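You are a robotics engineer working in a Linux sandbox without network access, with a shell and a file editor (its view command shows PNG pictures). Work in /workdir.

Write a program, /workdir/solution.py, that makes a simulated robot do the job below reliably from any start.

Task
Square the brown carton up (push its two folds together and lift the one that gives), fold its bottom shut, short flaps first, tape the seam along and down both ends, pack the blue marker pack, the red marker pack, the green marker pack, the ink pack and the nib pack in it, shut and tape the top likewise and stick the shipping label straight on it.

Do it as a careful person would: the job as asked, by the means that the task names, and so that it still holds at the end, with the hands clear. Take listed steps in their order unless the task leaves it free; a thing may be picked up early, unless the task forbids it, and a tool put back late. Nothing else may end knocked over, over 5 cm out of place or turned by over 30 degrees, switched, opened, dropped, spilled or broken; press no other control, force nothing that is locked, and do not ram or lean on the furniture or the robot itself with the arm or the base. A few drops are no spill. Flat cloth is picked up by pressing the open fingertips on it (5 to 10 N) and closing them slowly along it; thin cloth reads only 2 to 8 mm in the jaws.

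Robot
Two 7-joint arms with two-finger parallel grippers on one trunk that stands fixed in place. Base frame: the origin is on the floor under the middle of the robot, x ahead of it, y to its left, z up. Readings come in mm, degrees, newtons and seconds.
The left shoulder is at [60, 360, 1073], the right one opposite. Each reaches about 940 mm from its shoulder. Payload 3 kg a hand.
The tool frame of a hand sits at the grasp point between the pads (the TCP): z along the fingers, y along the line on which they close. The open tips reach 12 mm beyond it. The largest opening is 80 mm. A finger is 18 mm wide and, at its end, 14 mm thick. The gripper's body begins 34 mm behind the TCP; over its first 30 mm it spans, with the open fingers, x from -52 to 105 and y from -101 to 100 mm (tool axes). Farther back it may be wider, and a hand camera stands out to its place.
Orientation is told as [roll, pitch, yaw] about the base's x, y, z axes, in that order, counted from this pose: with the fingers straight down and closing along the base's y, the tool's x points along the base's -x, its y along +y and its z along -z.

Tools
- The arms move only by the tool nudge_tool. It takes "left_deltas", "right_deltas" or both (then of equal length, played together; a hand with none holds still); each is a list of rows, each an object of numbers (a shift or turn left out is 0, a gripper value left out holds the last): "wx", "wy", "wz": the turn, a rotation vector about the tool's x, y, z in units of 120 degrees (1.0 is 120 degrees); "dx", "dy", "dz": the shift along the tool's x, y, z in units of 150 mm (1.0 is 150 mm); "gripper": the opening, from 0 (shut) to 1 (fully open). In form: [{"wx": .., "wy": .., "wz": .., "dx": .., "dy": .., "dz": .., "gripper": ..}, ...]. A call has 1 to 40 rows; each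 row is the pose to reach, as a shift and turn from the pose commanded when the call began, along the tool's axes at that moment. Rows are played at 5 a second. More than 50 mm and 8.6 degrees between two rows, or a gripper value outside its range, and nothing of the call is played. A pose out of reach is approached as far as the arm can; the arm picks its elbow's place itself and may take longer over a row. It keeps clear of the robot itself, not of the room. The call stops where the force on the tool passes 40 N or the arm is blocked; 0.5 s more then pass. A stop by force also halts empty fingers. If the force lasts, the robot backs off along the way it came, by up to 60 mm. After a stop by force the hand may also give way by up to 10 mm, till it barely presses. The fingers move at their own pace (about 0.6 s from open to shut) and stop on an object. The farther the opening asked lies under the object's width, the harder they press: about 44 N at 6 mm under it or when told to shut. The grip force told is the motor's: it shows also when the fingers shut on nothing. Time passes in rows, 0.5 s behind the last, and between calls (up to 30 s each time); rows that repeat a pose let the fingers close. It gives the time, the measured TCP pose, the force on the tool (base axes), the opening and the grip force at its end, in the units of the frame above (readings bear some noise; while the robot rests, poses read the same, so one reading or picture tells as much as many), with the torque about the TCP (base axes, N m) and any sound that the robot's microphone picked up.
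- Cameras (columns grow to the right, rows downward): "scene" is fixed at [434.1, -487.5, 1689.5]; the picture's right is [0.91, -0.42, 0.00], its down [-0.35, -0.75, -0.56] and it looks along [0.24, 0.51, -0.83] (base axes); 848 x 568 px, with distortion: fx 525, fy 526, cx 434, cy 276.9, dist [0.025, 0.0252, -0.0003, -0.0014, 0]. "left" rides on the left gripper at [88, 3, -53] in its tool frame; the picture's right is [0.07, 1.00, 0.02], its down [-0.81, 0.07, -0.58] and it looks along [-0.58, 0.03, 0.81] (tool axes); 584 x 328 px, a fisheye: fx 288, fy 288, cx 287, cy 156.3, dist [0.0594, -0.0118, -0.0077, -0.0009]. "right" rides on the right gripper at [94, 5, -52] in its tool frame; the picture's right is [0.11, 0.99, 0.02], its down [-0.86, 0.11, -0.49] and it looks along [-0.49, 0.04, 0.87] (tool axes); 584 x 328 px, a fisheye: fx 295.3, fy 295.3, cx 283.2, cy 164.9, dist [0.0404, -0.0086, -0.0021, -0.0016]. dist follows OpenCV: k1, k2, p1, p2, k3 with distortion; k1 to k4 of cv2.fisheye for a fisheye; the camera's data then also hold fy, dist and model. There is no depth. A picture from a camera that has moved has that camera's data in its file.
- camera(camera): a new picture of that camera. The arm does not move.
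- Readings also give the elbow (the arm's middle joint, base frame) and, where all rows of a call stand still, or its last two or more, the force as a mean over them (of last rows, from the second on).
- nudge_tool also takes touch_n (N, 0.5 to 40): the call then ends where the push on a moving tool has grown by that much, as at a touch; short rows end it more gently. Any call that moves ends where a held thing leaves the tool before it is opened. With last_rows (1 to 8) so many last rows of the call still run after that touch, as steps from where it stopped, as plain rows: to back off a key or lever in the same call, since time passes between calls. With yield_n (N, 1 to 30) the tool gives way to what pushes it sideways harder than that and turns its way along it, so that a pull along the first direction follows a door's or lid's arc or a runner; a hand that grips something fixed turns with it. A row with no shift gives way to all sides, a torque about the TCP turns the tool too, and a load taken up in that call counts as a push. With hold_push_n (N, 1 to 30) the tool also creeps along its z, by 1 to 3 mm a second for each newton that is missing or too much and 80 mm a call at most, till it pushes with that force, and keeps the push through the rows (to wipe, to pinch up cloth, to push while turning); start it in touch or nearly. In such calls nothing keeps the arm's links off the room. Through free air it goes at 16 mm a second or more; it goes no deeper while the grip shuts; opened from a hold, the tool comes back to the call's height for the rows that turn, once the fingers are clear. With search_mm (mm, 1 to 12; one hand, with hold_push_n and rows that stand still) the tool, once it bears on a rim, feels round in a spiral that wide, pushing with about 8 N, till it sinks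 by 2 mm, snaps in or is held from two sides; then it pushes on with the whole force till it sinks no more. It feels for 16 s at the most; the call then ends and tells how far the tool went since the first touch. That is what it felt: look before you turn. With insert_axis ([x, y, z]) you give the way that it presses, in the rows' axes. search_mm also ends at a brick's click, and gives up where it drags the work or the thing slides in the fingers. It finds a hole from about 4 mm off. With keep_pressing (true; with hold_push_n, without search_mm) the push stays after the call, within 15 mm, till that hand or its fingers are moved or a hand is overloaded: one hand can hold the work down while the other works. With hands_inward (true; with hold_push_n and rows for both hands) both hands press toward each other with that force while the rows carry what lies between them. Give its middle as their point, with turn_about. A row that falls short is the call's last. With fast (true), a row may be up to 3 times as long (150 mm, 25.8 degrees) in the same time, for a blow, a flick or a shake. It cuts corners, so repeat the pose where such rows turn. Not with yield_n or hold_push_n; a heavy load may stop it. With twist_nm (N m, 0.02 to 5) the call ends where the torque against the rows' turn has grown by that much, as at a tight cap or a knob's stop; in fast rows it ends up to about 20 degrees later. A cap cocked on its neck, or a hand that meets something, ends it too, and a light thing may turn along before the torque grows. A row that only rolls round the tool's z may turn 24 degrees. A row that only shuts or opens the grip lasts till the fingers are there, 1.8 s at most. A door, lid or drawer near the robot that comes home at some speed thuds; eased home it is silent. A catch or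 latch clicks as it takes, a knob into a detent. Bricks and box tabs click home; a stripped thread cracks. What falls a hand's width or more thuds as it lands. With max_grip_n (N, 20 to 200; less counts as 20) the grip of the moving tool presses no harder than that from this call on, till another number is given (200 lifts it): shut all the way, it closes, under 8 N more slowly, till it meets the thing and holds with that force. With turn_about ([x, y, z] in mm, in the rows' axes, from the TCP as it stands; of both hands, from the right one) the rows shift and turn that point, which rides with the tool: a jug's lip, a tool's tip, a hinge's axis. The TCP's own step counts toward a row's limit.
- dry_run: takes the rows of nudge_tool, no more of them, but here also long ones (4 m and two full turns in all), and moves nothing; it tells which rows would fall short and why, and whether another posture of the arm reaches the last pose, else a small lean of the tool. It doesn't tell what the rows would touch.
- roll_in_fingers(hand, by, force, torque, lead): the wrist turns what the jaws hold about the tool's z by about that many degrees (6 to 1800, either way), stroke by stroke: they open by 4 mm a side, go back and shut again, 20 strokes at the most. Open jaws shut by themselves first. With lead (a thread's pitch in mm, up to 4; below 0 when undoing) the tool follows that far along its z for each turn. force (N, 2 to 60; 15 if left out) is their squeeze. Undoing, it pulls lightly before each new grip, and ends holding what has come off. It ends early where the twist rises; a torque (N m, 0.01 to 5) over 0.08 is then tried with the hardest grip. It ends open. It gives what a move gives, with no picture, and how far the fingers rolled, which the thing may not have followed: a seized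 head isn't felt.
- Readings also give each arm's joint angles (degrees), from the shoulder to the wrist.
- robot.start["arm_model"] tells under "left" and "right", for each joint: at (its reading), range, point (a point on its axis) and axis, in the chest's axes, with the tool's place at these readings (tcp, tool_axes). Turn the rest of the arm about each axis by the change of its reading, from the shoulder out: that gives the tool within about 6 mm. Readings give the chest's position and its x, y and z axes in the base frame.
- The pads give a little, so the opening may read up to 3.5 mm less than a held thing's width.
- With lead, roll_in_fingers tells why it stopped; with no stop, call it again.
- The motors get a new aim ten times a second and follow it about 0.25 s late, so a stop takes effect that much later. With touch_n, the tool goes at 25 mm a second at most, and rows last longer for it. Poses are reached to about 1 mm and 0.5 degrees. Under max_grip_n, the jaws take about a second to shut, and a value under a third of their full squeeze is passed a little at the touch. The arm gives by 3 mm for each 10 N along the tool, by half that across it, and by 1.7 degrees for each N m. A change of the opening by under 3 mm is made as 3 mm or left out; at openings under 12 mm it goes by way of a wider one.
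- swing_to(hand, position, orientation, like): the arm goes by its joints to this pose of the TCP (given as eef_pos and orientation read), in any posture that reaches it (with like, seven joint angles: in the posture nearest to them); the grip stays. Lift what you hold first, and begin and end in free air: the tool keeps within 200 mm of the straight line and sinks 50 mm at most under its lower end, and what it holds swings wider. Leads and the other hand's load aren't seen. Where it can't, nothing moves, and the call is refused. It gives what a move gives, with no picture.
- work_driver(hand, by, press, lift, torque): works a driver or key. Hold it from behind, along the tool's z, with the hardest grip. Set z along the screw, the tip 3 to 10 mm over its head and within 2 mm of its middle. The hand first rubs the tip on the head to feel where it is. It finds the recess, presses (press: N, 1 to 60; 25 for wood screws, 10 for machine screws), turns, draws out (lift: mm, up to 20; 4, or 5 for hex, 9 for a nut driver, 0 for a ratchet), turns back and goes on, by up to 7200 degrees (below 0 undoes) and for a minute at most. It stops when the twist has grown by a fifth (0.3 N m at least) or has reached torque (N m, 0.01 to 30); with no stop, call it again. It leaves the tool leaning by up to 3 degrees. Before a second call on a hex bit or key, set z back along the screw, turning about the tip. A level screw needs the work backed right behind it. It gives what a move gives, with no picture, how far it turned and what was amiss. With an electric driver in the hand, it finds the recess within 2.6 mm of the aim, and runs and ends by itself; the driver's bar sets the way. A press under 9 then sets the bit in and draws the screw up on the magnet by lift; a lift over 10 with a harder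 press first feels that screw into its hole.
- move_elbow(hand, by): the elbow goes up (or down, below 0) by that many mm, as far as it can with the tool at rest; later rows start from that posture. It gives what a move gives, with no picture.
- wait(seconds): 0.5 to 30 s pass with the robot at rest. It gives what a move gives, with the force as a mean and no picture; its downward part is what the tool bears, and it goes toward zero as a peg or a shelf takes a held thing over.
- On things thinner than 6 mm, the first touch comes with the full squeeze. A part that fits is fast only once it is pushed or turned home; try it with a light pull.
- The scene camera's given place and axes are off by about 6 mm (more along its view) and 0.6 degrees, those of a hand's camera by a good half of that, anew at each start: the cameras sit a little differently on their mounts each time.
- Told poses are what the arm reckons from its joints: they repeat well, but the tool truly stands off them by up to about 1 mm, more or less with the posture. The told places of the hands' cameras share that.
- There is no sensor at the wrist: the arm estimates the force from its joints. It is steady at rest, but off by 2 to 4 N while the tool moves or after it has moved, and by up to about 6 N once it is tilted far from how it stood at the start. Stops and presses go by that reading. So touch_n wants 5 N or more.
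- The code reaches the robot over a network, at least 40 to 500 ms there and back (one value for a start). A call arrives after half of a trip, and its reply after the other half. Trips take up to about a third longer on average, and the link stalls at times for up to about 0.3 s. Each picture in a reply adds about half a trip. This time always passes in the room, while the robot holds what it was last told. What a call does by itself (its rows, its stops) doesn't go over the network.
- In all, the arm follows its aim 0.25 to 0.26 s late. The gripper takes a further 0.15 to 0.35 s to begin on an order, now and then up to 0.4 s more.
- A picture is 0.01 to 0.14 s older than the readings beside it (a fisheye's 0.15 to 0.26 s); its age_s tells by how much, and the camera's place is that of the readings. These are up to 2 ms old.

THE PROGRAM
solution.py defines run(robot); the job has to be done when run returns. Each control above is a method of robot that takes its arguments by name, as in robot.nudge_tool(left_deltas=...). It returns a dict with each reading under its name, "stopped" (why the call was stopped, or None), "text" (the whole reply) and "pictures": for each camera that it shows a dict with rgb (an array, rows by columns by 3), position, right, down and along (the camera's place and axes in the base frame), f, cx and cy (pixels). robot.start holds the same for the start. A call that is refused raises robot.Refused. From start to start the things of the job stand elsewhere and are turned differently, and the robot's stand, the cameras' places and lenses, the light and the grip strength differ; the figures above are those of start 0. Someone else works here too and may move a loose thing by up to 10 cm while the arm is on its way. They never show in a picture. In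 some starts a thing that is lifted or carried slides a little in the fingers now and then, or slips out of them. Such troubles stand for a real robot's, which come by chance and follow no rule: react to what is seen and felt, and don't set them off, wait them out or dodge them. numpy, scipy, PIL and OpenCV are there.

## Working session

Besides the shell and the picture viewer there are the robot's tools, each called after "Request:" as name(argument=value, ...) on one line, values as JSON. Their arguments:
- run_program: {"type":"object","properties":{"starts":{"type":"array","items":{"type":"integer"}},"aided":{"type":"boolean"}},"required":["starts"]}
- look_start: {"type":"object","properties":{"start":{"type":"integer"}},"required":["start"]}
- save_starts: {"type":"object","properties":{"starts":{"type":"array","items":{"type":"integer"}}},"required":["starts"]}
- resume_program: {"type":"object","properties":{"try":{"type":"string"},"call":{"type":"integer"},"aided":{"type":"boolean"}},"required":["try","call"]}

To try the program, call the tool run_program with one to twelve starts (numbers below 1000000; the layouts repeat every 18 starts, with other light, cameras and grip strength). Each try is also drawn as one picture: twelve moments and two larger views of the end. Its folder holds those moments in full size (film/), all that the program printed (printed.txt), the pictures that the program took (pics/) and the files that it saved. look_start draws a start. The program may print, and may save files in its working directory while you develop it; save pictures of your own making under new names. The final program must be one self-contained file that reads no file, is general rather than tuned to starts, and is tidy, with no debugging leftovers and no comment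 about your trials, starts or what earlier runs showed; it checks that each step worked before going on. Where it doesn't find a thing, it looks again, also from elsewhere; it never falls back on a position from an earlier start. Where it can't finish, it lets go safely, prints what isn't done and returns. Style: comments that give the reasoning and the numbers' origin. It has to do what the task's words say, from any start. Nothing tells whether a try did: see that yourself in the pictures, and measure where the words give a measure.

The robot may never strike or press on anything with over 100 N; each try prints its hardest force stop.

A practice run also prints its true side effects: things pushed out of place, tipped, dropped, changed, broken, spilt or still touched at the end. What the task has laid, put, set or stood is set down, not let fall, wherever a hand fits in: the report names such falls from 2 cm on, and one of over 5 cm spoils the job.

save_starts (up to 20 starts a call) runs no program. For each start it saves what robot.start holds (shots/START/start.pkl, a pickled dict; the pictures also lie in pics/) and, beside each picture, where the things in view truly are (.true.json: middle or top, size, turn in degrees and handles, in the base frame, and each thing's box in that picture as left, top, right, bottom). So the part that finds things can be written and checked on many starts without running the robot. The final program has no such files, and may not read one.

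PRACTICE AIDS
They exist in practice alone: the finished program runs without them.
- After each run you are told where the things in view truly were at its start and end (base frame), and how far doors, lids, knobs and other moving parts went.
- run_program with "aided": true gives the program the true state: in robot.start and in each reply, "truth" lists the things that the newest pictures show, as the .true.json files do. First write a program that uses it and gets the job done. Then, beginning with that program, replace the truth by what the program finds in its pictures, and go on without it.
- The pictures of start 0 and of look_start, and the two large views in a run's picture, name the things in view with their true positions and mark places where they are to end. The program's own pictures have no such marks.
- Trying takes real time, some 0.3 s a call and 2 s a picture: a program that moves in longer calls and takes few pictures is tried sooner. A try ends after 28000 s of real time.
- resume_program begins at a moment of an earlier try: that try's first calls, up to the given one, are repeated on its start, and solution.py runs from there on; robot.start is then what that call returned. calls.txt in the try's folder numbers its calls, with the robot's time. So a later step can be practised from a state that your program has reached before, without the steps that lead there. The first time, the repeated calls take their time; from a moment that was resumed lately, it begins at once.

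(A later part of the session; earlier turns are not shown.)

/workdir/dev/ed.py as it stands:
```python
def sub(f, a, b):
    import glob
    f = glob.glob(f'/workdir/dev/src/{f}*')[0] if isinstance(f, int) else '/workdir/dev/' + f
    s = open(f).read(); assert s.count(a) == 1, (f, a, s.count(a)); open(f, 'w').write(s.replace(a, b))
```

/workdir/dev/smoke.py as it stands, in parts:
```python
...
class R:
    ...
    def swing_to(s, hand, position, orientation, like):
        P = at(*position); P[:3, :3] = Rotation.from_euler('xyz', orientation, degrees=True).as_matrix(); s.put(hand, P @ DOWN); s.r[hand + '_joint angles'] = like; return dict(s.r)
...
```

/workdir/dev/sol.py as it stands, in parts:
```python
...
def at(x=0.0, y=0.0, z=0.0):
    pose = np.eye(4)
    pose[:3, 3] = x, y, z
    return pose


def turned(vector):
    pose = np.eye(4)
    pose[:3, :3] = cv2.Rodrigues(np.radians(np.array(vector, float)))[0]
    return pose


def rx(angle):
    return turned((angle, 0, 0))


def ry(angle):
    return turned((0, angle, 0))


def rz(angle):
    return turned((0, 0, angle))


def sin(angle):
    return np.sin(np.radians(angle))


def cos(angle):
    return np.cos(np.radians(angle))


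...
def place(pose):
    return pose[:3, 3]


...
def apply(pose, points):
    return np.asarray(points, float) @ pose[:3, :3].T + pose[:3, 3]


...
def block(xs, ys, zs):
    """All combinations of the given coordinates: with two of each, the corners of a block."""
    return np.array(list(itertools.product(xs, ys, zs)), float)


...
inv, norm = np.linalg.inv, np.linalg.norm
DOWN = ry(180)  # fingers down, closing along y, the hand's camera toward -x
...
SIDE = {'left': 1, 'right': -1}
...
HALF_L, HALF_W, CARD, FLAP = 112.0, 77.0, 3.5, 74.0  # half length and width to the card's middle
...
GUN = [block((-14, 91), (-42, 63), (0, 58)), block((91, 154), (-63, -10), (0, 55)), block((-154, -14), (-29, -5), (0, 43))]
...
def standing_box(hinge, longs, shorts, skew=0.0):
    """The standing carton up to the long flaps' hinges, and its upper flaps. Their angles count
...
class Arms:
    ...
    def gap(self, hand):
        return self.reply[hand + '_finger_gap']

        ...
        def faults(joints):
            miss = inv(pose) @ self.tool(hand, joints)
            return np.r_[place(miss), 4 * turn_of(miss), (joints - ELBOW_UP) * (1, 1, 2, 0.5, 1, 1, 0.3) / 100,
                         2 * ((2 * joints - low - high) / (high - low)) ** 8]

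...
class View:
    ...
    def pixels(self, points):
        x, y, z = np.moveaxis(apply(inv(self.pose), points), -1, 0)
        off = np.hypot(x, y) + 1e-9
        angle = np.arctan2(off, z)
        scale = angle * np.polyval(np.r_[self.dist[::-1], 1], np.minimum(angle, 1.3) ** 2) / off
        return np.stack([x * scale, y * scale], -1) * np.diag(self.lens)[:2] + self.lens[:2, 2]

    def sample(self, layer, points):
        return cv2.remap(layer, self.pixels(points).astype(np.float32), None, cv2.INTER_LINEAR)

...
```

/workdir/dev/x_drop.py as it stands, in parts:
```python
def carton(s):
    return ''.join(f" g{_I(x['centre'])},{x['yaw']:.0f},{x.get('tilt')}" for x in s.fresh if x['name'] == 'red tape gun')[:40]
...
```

```bash
cd /workdir/dev; cat > /tmp/tidy1.py <<'EOF'
import sys; sys.path.insert(0, '/workdir/dev')
from ed import sub
# ---- geometry
sub(10, '''`box @ at(0, 0, 50) @ DOWN` reads: 50 mm over the box's foot, fingers straight down.
''', '''`box @ at(0, 0, 50) @ DOWN` reads: 50 mm over the box's foot, fingers straight down.

Only shapes and colours are known beforehand. Where each thing is, is found by fitting its outline
to pictures from the hands' cameras; the table's height is seen first and then felt.
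''')
# ---- models
sub(15, '''# The erected carton. Its frame''', '''# The carton, the tape gun and the label are stock items, so their measured sizes are constants.

# The erected carton. Its frame''')
sub(15, '''# The tape gun as it lies on its side: x toward its nose, z up, origin under its middle.
''', '''# The tape gun as it lies on its side: x toward its nose, z up, origin under its middle. Hub and handle
# are red; GUN gives three blocks round its roll, its nose and its handle.
''')
sub(15, '''GUN = [block((-14, 91), (-42, 63), (0, 58)), block((91, 154), (-63, -10), (0, 55)), block((-154, -14), (-29, -5), (0, 43))]
# How it can come to rest after a fall: as it should, on its other side, or on its roll with the handle
# on the table or on the feeder.
GUN_RESTS = [at(z=middle) @ ry(-pitch) @ rx(roll) @ at(z=-29) for middle, pitch, roll in ((29, 0, 0), (27, 4, 180), (49, 20.5, -90), (62.5, 0, -90))]
''', '''GUN = [block((-14, 91), (-42, 63), (0, 58)), block((91, 154), (-63, -10), (0, 55)),
       block((-154, -14), (-29, -5), (0, 43))]
# How its shape lets it rest after a fall: as it should, on its other side, or on its roll with the
# handle on the table or on the feeder. Each: the height of its middle, its pitch and its roll.
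GUN_RESTS = [at(z=middle) @ ry(-pitch) @ rx(roll) @ at(z=-29)
             for middle, pitch, roll in ((29, 0, 0), (27, 4, 180), (49, 20.5, -90), (62.5, 0, -90))]
''')
sub(15, '''    parts += [apply(at(s * HALF_L, 0, hinge - CARD) @ ry(-s * angle) @ rz(90), leaf(72.5)) for s, angle in zip((-1, 1), shorts)]
    return [part + part[:, 1:2] * (sin(skew), cos(skew) - 1, 0) for part in parts]
''', '''    parts += [apply(at(s * HALF_L, 0, hinge - CARD) @ ry(-s * angle) @ rz(90), leaf(72.5))
              for s, angle in zip((-1, 1), shorts)]
    return parts
''')
sub(15, 'def standing_box(hinge, longs, shorts, skew=0.0):', 'def standing_box(hinge, longs, shorts):')
sub(15, '''    leaf = lambda half: block((-half, half), (-CARD / 2, CARD / 2), (0, FLAP))
''', '''    def leaf(half):
        return block((-half, half), (-CARD / 2, CARD / 2), (0, FLAP))

''')
# ---- arms
sub(20, '''        return self.reply[hand + '_grip_force'] > 8 and self.gap(hand) > 0.15  # a label reads 0.3
''', '''        """The grip force shows on shut empty jaws too, but they read 0 mm, and even a label reads 0.3."""
        return self.reply[hand + '_grip_force'] > 8 and self.gap(hand) > 0.15
''')
sub(20, '''        Both hands pass their n-th stops together. step and turn are the most a row may take."""''',
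'''        Both hands pass their n-th stops together. step and turn are the most a row may take (the
        robot allows 50 and 8.6); settle repeats the last row so often, for the lagging arm to arrive."""''')
sub(20, '''        for first in range(0, len(rows), 40):
''', '''        for first in range(0, len(rows), 40):  # the most rows that a call takes
''')
sub(20, '''        def faults(joints):
            miss''', '''        def faults(joints):  # the miss weighs most; the eighth power only counts close to a stop
            miss''')
sub(20, '''        return min((least_squares(faults, seed, ftol=1e-3, max_nfev=40) for seed in seeds), key=lambda found: found.cost).x
''', '''        postures = [least_squares(faults, seed, ftol=1e-3, max_nfev=40) for seed in seeds]
        return min(postures, key=lambda found: found.cost).x
''')
sub(20, '''            reply = self.robot.swing_to(hand=hand, position=place(pose).tolist(), orientation=angles.tolist(), like=joints.tolist())
''', '''            reply = self.robot.swing_to(hand=hand, position=place(pose).tolist(), orientation=angles.tolist(),
                                        like=joints.tolist())
''')
sub(20, '''        self.heard += re.findall(r'\\b(rip|snap)\\b', text)
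''', '''        self.heard += re.findall(r'\\b(rip|snap)\\b', text)  # tape coming off the roll, and being cut
''')
sub(20, '''        """Goes on until something holds the hand this far off its aim (about 2 N for each mm)."""''',
'''        """Goes on, by at most `most`, until something holds the hand `depth` off its aim. Arm and card
        together give about 1 mm for each 2 N."""''')
sub(20, '''    """Points on the fingers, the palm, the box beside it, the camera and the flange."""''',
'''    """Points on the fingers, the palm, the box beside it, the camera and the flange, by the hand's sizes."""''')
# ---- vision
sub(30, '''            things = [points for points in outlines if colour != 'white' or all(np.ptp(points[:, 0], axis=0) < (290, 200))]
''', '''            things = [points for points in outlines
                      if colour != 'white' or all(np.ptp(points[:, 0], axis=0) < (290, 200))]
''')
sub(30, '''        if colour == 'white':
            brightest''', '''        if colour == 'white':  # white is at least twice as bright as the table; its edge lies half way up
            brightest''')
sub(30, '''        fingers = [np.vstack([block((-12, 12)''', '''        # The hand's own fingers, taken some mm larger than they are, hide a part of the picture.
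        fingers = [np.vstack([block((-12, 12)''')
sub(30, '''    def pixels(self, points):
''', '''    def pixels(self, points):
        """OpenCV's fisheye model; its polynomial holds only out to the picture's corners, 1.3 rad."""
''')
sub(30, '''            near = (norm(here[:, None] - there, axis=2) < 70).astype(np.uint8)
            pairs += [(i, j, *here[m[0].queryIdx], *there[m[0].trainIdx]) for m in cv2.BFMatcher().knnMatch(a, b, 2, near)
''', '''            near = (norm(here[:, None] - there, axis=2) < 70).astype(np.uint8)  # parallax of the tallest thing
            pairs += [(i, j, *here[m[0].queryIdx], *there[m[0].trainIdx])
                      for m in cv2.BFMatcher().knnMatch(a, b, 2, near)
''')
sub(30, '''    if len(pairs) < 60:
''', '''    if len(pairs) < 60:  # five for each of the twelve unknowns
''')
sub(30, '''        return {hand: at(*x[6 * n:6 * n + 3] * 3) @ turned(x[6 * n + 3:6 * n + 6] * 0.35) for n, hand in enumerate(SIDE)}
''', '''        return {hand: at(*shift * 3) @ turned(turn * 0.35) for hand, (shift, turn) in zip(SIDE, x.reshape(2, 2, 3))}
''')
sub(30, '''            rays += [np.einsum('nij,nj->ni', change[index, :3, :3], p) + change[index, :3, 3] for p in (eyes[index], points)]
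''', '''            rays += [np.einsum('nij,nj->ni', change[index, :3, :3], p) + change[index, :3, 3]
                     for p in (eyes[index], points)]
''')
sub(30, '''        # False pairs count no more than limit. x is in units of the told error and is itself kept small.
''', '''        # False pairs count no more than limit. x, in units of a mount's usual error, is itself kept small.
''')
sub(30, '''    beside them. Tape is more orange, or paler where it glares. lid lies in the middle of the top."""''',
'''    beside them. The 48 mm tape is more orange, or paler where it glares, by 15 % at least. lid lies in
    the middle of the top."""''')
sub(30, '''        in_sight = apply(inv(spot), place(view.pose))[2] > 0 and all(view.sample(view.clear, apply(spot, p)).all() for p in patches)
        return in_sight and norm''', '''        facing = apply(inv(spot), place(view.pose))[2] > 0
        in_sight = facing and all(view.sample(view.clear, apply(spot, patch)).all() for patch in patches)
        return in_sight and norm''')
sub(30, '''class Eyes:
''', '''class Eyes:
    """The two hands' cameras, with the errors of their mounts once the survey has found them."""

''')
# ---- poses
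sub(40, '''    stages = [(-40, 110, 5), (-36, 56, 5), (-14, 54, 12), (12, 47, 28), (32, 34, 40), (42, 18, 44), (42, 6, 44), (40, -3, 44)]
''', '''    stages = [(-40, 110, 5), (-36, 56, 5), (-14, 54, 12), (12, 47, 28),
              (32, 34, 40), (42, 18, 44), (42, 6, 44), (40, -3, 44)]
''')
sub(40, '''        yield at(along * length, 0, height - 8 + 12 * cos(lean) - abs(width / 2 * sin(roll))) @ rx(roll) @ ry(pitch) @ DOWN
''', '''        up = height - 8 + 12 * cos(lean) - abs(width / 2 * sin(roll))
        yield at(along * length, 0, up) @ rx(roll) @ ry(pitch) @ DOWN
''')
sub(40, '''TAPE_VIEWS = {'left': at(-170, 10, 105) @ ry(-12) @ DOWN, 'right': at(205, -105, 150) @ rz(105) @ rx(-15) @ ry(-12) @ DOWN}
''', '''TAPE_VIEWS = {'left': at(-170, 10, 105) @ ry(-12) @ DOWN,
              'right': at(205, -105, 150) @ rz(105) @ rx(-15) @ ry(-12) @ DOWN}
''')
sub(40, '''    the right meanwhile, which keeps that hand's camera over the ground that the flat carton had.
''', '''    the right meanwhile, which keeps that hand's camera over the ground that the flat carton had.
    The fold runs on a circle of the side wall's width, 150 mm. squeeze is how much closer the hands
    aim than the folds lie, and sink how far under its fold the right one aims.
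''')
sub(40, '''# The flaps' tips are farther apart than the fingers open, so the far finger takes its flap down first.
''', '''# The flaps' tips are farther apart than the fingers open, so the far finger takes its flap down first.
# Each stage: the arguments of hold_shorts, which keep that finger on the flap's arc.
''')
sub(40, '''    """Held at the very end of its handle, the gun swivels under the palm as that is raised round the nose."""''',
'''    """Held at the very end of its handle, 280 mm from the nose, the gun swivels under the upright palm
    as that is raised round the nose."""''')
EOF
python3 /tmp/tidy1.py; grep -n "skew" *.py src/*.py | grep -v "^sol.py\|^exp" | head
```

```text
(no output)
```

```bash
cd /workdir/dev; cat debug.py | cut -c1-200
```

```text
# ======================= DEV HARNESS (not in the final program) =======================
import builtins, pickle, base64, sys, time, traceback
np.set_printoptions(precision=1, suppress=True, linewidth=200)
_LOG = []
def print(*a):
    if not _LOG: _LOG.append(open('log.txt', 'w'))
    builtins.print(*a, file=_LOG[0], flush=True)
def _I(a): return str([int(round(float(v))) for v in a]).replace(' ', '')
def _F(a): return str([round(float(v), 1) for v in a]).replace(' ', '')
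class Spy:
    def __init__(s, robot, n):
        s.r, s.n, s.start, s.Refused, s.truth, s.fresh = robot, n, robot.start, robot.Refused, {}, []
        s.trace = open('trace.txt', 'w'); s.shots = open('shots.pkl', 'wb'); s.job = None; s.step = s.heard = ''
        s.note(robot.start)
    def note(s, rep):
        tr = rep.get('truth')
        if tr:
            if isinstance(tr, dict): tr = tr.get('things', tr)
            if isinstance(tr, dict): tr = [x for v in tr.values() for x in (v['things'] if isinstance(v, dict) else v)]
            s.fresh = tr
            for x in tr: s.truth[x['name']] = x
    def carton(s):
        T = {x['name']: x for x in s.fresh}; o = ''
        c = T.get('brown carton')
        if c: o += f" c={_I(c['centre'])},{c['yaw']:.0f},{c['tilt']}"
        for n, x in sorted(T.items()):
            if 'now' in x and abs(x['now']) > 1.5 and not ('back wall' in n and 'brown carton left wall' in T):
                o += ' ' + ''.join(w[0] for w in n.split()[2:4]) + f"={x['now']:.0f}"
        return o
    def packs(s):
        o = ''; c = [x for x in s.fresh if x['name'] == 'brown carton inside']
        B = s.job.box
        for x in s.fresh:
            if x['name'].endswith(' pack'):
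                p = apply(inv(B), x['centre'])
                if abs(p[0]) < 120 and abs(p[1]) < 90: o += f" {x['name'][0]}{_I(np.r_[p, wrap(x['yaw'] - yaw(B), 180), x.get('tilt', 0), x['foot_top_z'][1] - s.job.table])}"
        return o
    def label(s):
        return ''.join(f" lab{_I(np.r_[apply(inv(s.job.box), x['centre']), wrap(x['yaw'] + 90 - yaw(s.job.box), 180), x.get('tilt', 0), np.array(x['foot_top_z']) - s.job.table])}" for x in s.fresh if 
    def __getattr__(s, name):
        def call(**kw):
            f = sys._getframe(1); where = []
            while f:
                if isinstance(f.f_locals.get('self'), Job): where.append(f'{f.f_code.co_name}:{f.f_lineno}')
                f = f.f_back
            s.n += 1
            try: rep = getattr(s.r, name)(**kw); s.note(rep)
            except s.Refused as e:
                print('  REFUSED', s.n, name, where[:3], str(e)[:60]); s.n -= 1; raise
            line = f"{s.n} {'<'.join(where[:2])}"
            if name == 'camera':
                p = dict(rep['pictures'][kw['camera']]); p['png'] = cv2.imencode('.png', p.pop('rgb'))[1]
                pickle.dump(dict(n=s.n, step=s.step, where=where, hand=kw['camera'], pic=p, truth=s.fresh, gap=s.job.arms.gap(kw['camera']) if kw['camera'] in SIDE else 0), s.shots); s.shots.flush()
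                line += ' cam ' + kw['camera']
            elif name == 'dry_run':
                line += ' dry ' + rep['text'][:200].replace('\n', '|')
            else:
                for h in SIDE:
                    F = rep[h + '_wrist_force']
                    if h + '_deltas' in kw:
                        d = kw[h + '_deltas'][-1]
                        aim = apply(s.job.arms.aim[h], np.array([d['dx'], d['dy'], d['dz']]) * 150)
                        line += f" {h[0].upper()}{_I(aim - (0, 0, getattr(s.job, 'table', 0)))} e{_F(rep[h + '_eef_pos'] - aim)} F{_I(F)} g{rep[h + '_finger_gap']:.1f} T{_F(rep[h + '_torque'])} q{_I(r
                    elif name == 'swing_to' and kw['hand'] == h:
                        line += f" {h[0].upper()}{_I(np.array(kw['position']) - (0, 0, s.job.table))} swing e{_F(np.array(rep[h + '_eef_pos']) - kw['position'])} F{_I(F)} t{rep['t'] - s.job.arms.reply
                        if abs(np.array(rep[h + '_joint angles']) - kw['like']).max() > 40: print('  unlike', s.n, where[1], _I(rep[h + '_joint angles']), _I(kw['like']))
                    elif norm(F) > 7: line += f" {h[0]}F{_I(F)}"
                line += s.carton() if 'tap' not in s.step else s.carton()[:30]
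                g = [x for x in s.fresh if x['name'] == 'red tape gun']
                if g and 18 < rep['right_finger_gap'] < 32 and 'tap' in s.step:
                    ro, pi, he = rep['right_orientation']; G = inv(at(*rep['right_eef_pos']) @ rz(he) @ ry(pi) @ rx(ro) @ DOWN @ inv(GUN_GRIP))
                    line += ' G' + _I(apply(G, g[0]['centre']) - (0, 0, 29)) + _I(apply(G, g[0]['handles'][0]) - (-94, -17, 29))
                if 'packing' in s.step: line += s.packs()
                if 'label' in s.step: line += s.label()
                s.heard += ''.join(w[0] for l in rep['text'].split('\n') if l.startswith('heard') for w in l.split()[1:]) + ('|' if 'heard' in rep['text'] else '')
                extra = [l for l in rep['text'].split('\n') if not l.startswith(('left_', 'right_', 'chest', 't:', 'left joints allow', 'right joints allow', 'hardest press', 'stops so far'))]
                odd = [l for l in extra if not l.startswith('heard')]
                if odd: print('  NOTE', s.n, where[:2], odd[0][:150])
                if extra or rep['stopped']: line += f" !! {rep['stopped'] or ''} " + '|'.join(extra)[:260]
            builtins.print(line, file=s.trace, flush=True)
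            return rep
        return call
def run(robot):
    global SPY
    n, first, state = RESUME if RESUME else (0, 0, None)
    SPY = Spy(robot, n)
    if state:
        job = Job.__new__(Job); d = pickle.loads(base64.b64decode(state))
        job.longs = job.shorts = (0, 0); job.__dict__.update(d['job']); job.arms = Arms.__new__(Arms); job.eyes = Eyes.__new__(Eyes)
        job.arms.__dict__.update(d['arms'], robot=SPY); job.eyes.__dict__.update(d['eyes'], robot=SPY, arms=job.arms)
    else:
        job = Job(SPY)
    SPY.job = job; t0 = time.time()
    strip = lambda o: {k: v for k, v in o.__dict__.items() if k not in ('robot', 'arms', 'eyes', 'steps')}
    def save(i):
        a = strip(job.arms); a['reply'] = {k: v for k, v in a['reply'].items() if k not in ('pictures', 'truth')}
        pickle.dump((SPY.n, dict(job=strip(job), arms=a, eyes=strip(job.eyes))), open(f'state{i}.pkl', 'wb'))
    job.gun_home = (job.gun_home or [None])[0] if isinstance(job.gun_home, list) else job.gun_home; job.__dict__.setdefault('gun_slip', 0.0); job.arms.__dict__.setdefault('heard', [])
    def wrap_step(i, name, step):
        tries = []
        def go():
            if not tries: save(i)
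            tries.append(1); SPY.step = name; print('==', i, name, f'call={SPY.n} t={job.arms.reply["t"]:.0f} real={time.time() - t0:.0f}' + SPY.carton())
            try: step()
            except (Setback, SPY.Refused) as e:
                print('SETBACK', i, SPY.n, str(e)[:200])
                if STOP: raise SystemError
                raise
            finally:
                if SPY.heard: print('  heard', SPY.heard); SPY.heard = ''
            save(i + 1)
        return name, go
    todo = [wrap_step(i, *x) for i, x in enumerate(job.steps())][first:LAST]
    job.steps = lambda: todo
    try:
        job.work()
        print(f'== end call={SPY.n} t={job.arms.reply["t"]:.0f} real={time.time() - t0:.0f}' + SPY.label() + SPY.carton())
        if 'extra' in globals(): extra(job)
    except Exception as e:
        print('FAILED', SPY.n, repr(e), '' if isinstance(e, (Setback, SystemError)) else traceback.format_exc()[-900:])
_fit = fit
def fit(*a):
    global MATCH
    r = _fit(*a); MATCH = round(float(r[1]), 2); return r
_locate = Job.locate
def _truth_pose(name, near):
    key = {'flat carton': 'brown carton', 'tape gun': 'red tape gun', 'label': 'shipping label'}.get(name, name)
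    if 'marker' in name: c = [x for x in SPY.fresh if x['name'] == 'marker pack']
    else: c = [SPY.truth[key]] if key in SPY.truth else []
    if not c: return None
    x = min(c, key=lambda x: norm(np.array(x['centre']) - place(near)))
    T = at(*x['centre'][:2], x['foot_top_z'][0]) @ rz(x['yaw'] + (90 if name in ('flat carton', 'label') else 0))
    return T @ at(0, -75) if name == 'flat carton' else T
def _loc(self, views, name, *a, **k):
    P = _locate(self, views, name, *a, **k); T = _truth_pose(name, P)
    print(f'  {name}:', _I(np.r_[place(P)[:2], yaw(P)]), f'm{MATCH}', sys._getframe(1).f_code.co_name, '' if T is None else 'err ' + _F(np.r_[place(P) - place(T), wrap(yaw(P) - yaw(T), 180)]))
    return P
Job.locate = _loc

def _truth_box(job):
    T = {x['name']: x for x in SPY.fresh}; c = T.get('brown carton')
    if not c: return ''
    e = -apply(inv(job.box), c['centre']); e[1] -= np.sign(e[1]) * HALF_W; e[2] += job.hinge - 52
    return 'err ' + _F(np.r_[e, wrap(yaw(job.box) - c['yaw'], 180)])
_find = Job.find_box
def _fb(self, *a, **k):
    old = self.box; r = _find(self, *a, **k)
    print('  box:', _I(np.r_[place(self.box)[:2], yaw(self.box)]), 'moved', _I(np.r_[place(inv(old) @ self.box)[:2], yaw(inv(old) @ self.box)]), _I(self.longs), f'm{MATCH}', _truth_box(self), SPY.cart
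    return r
Job.find_box = _fb
```

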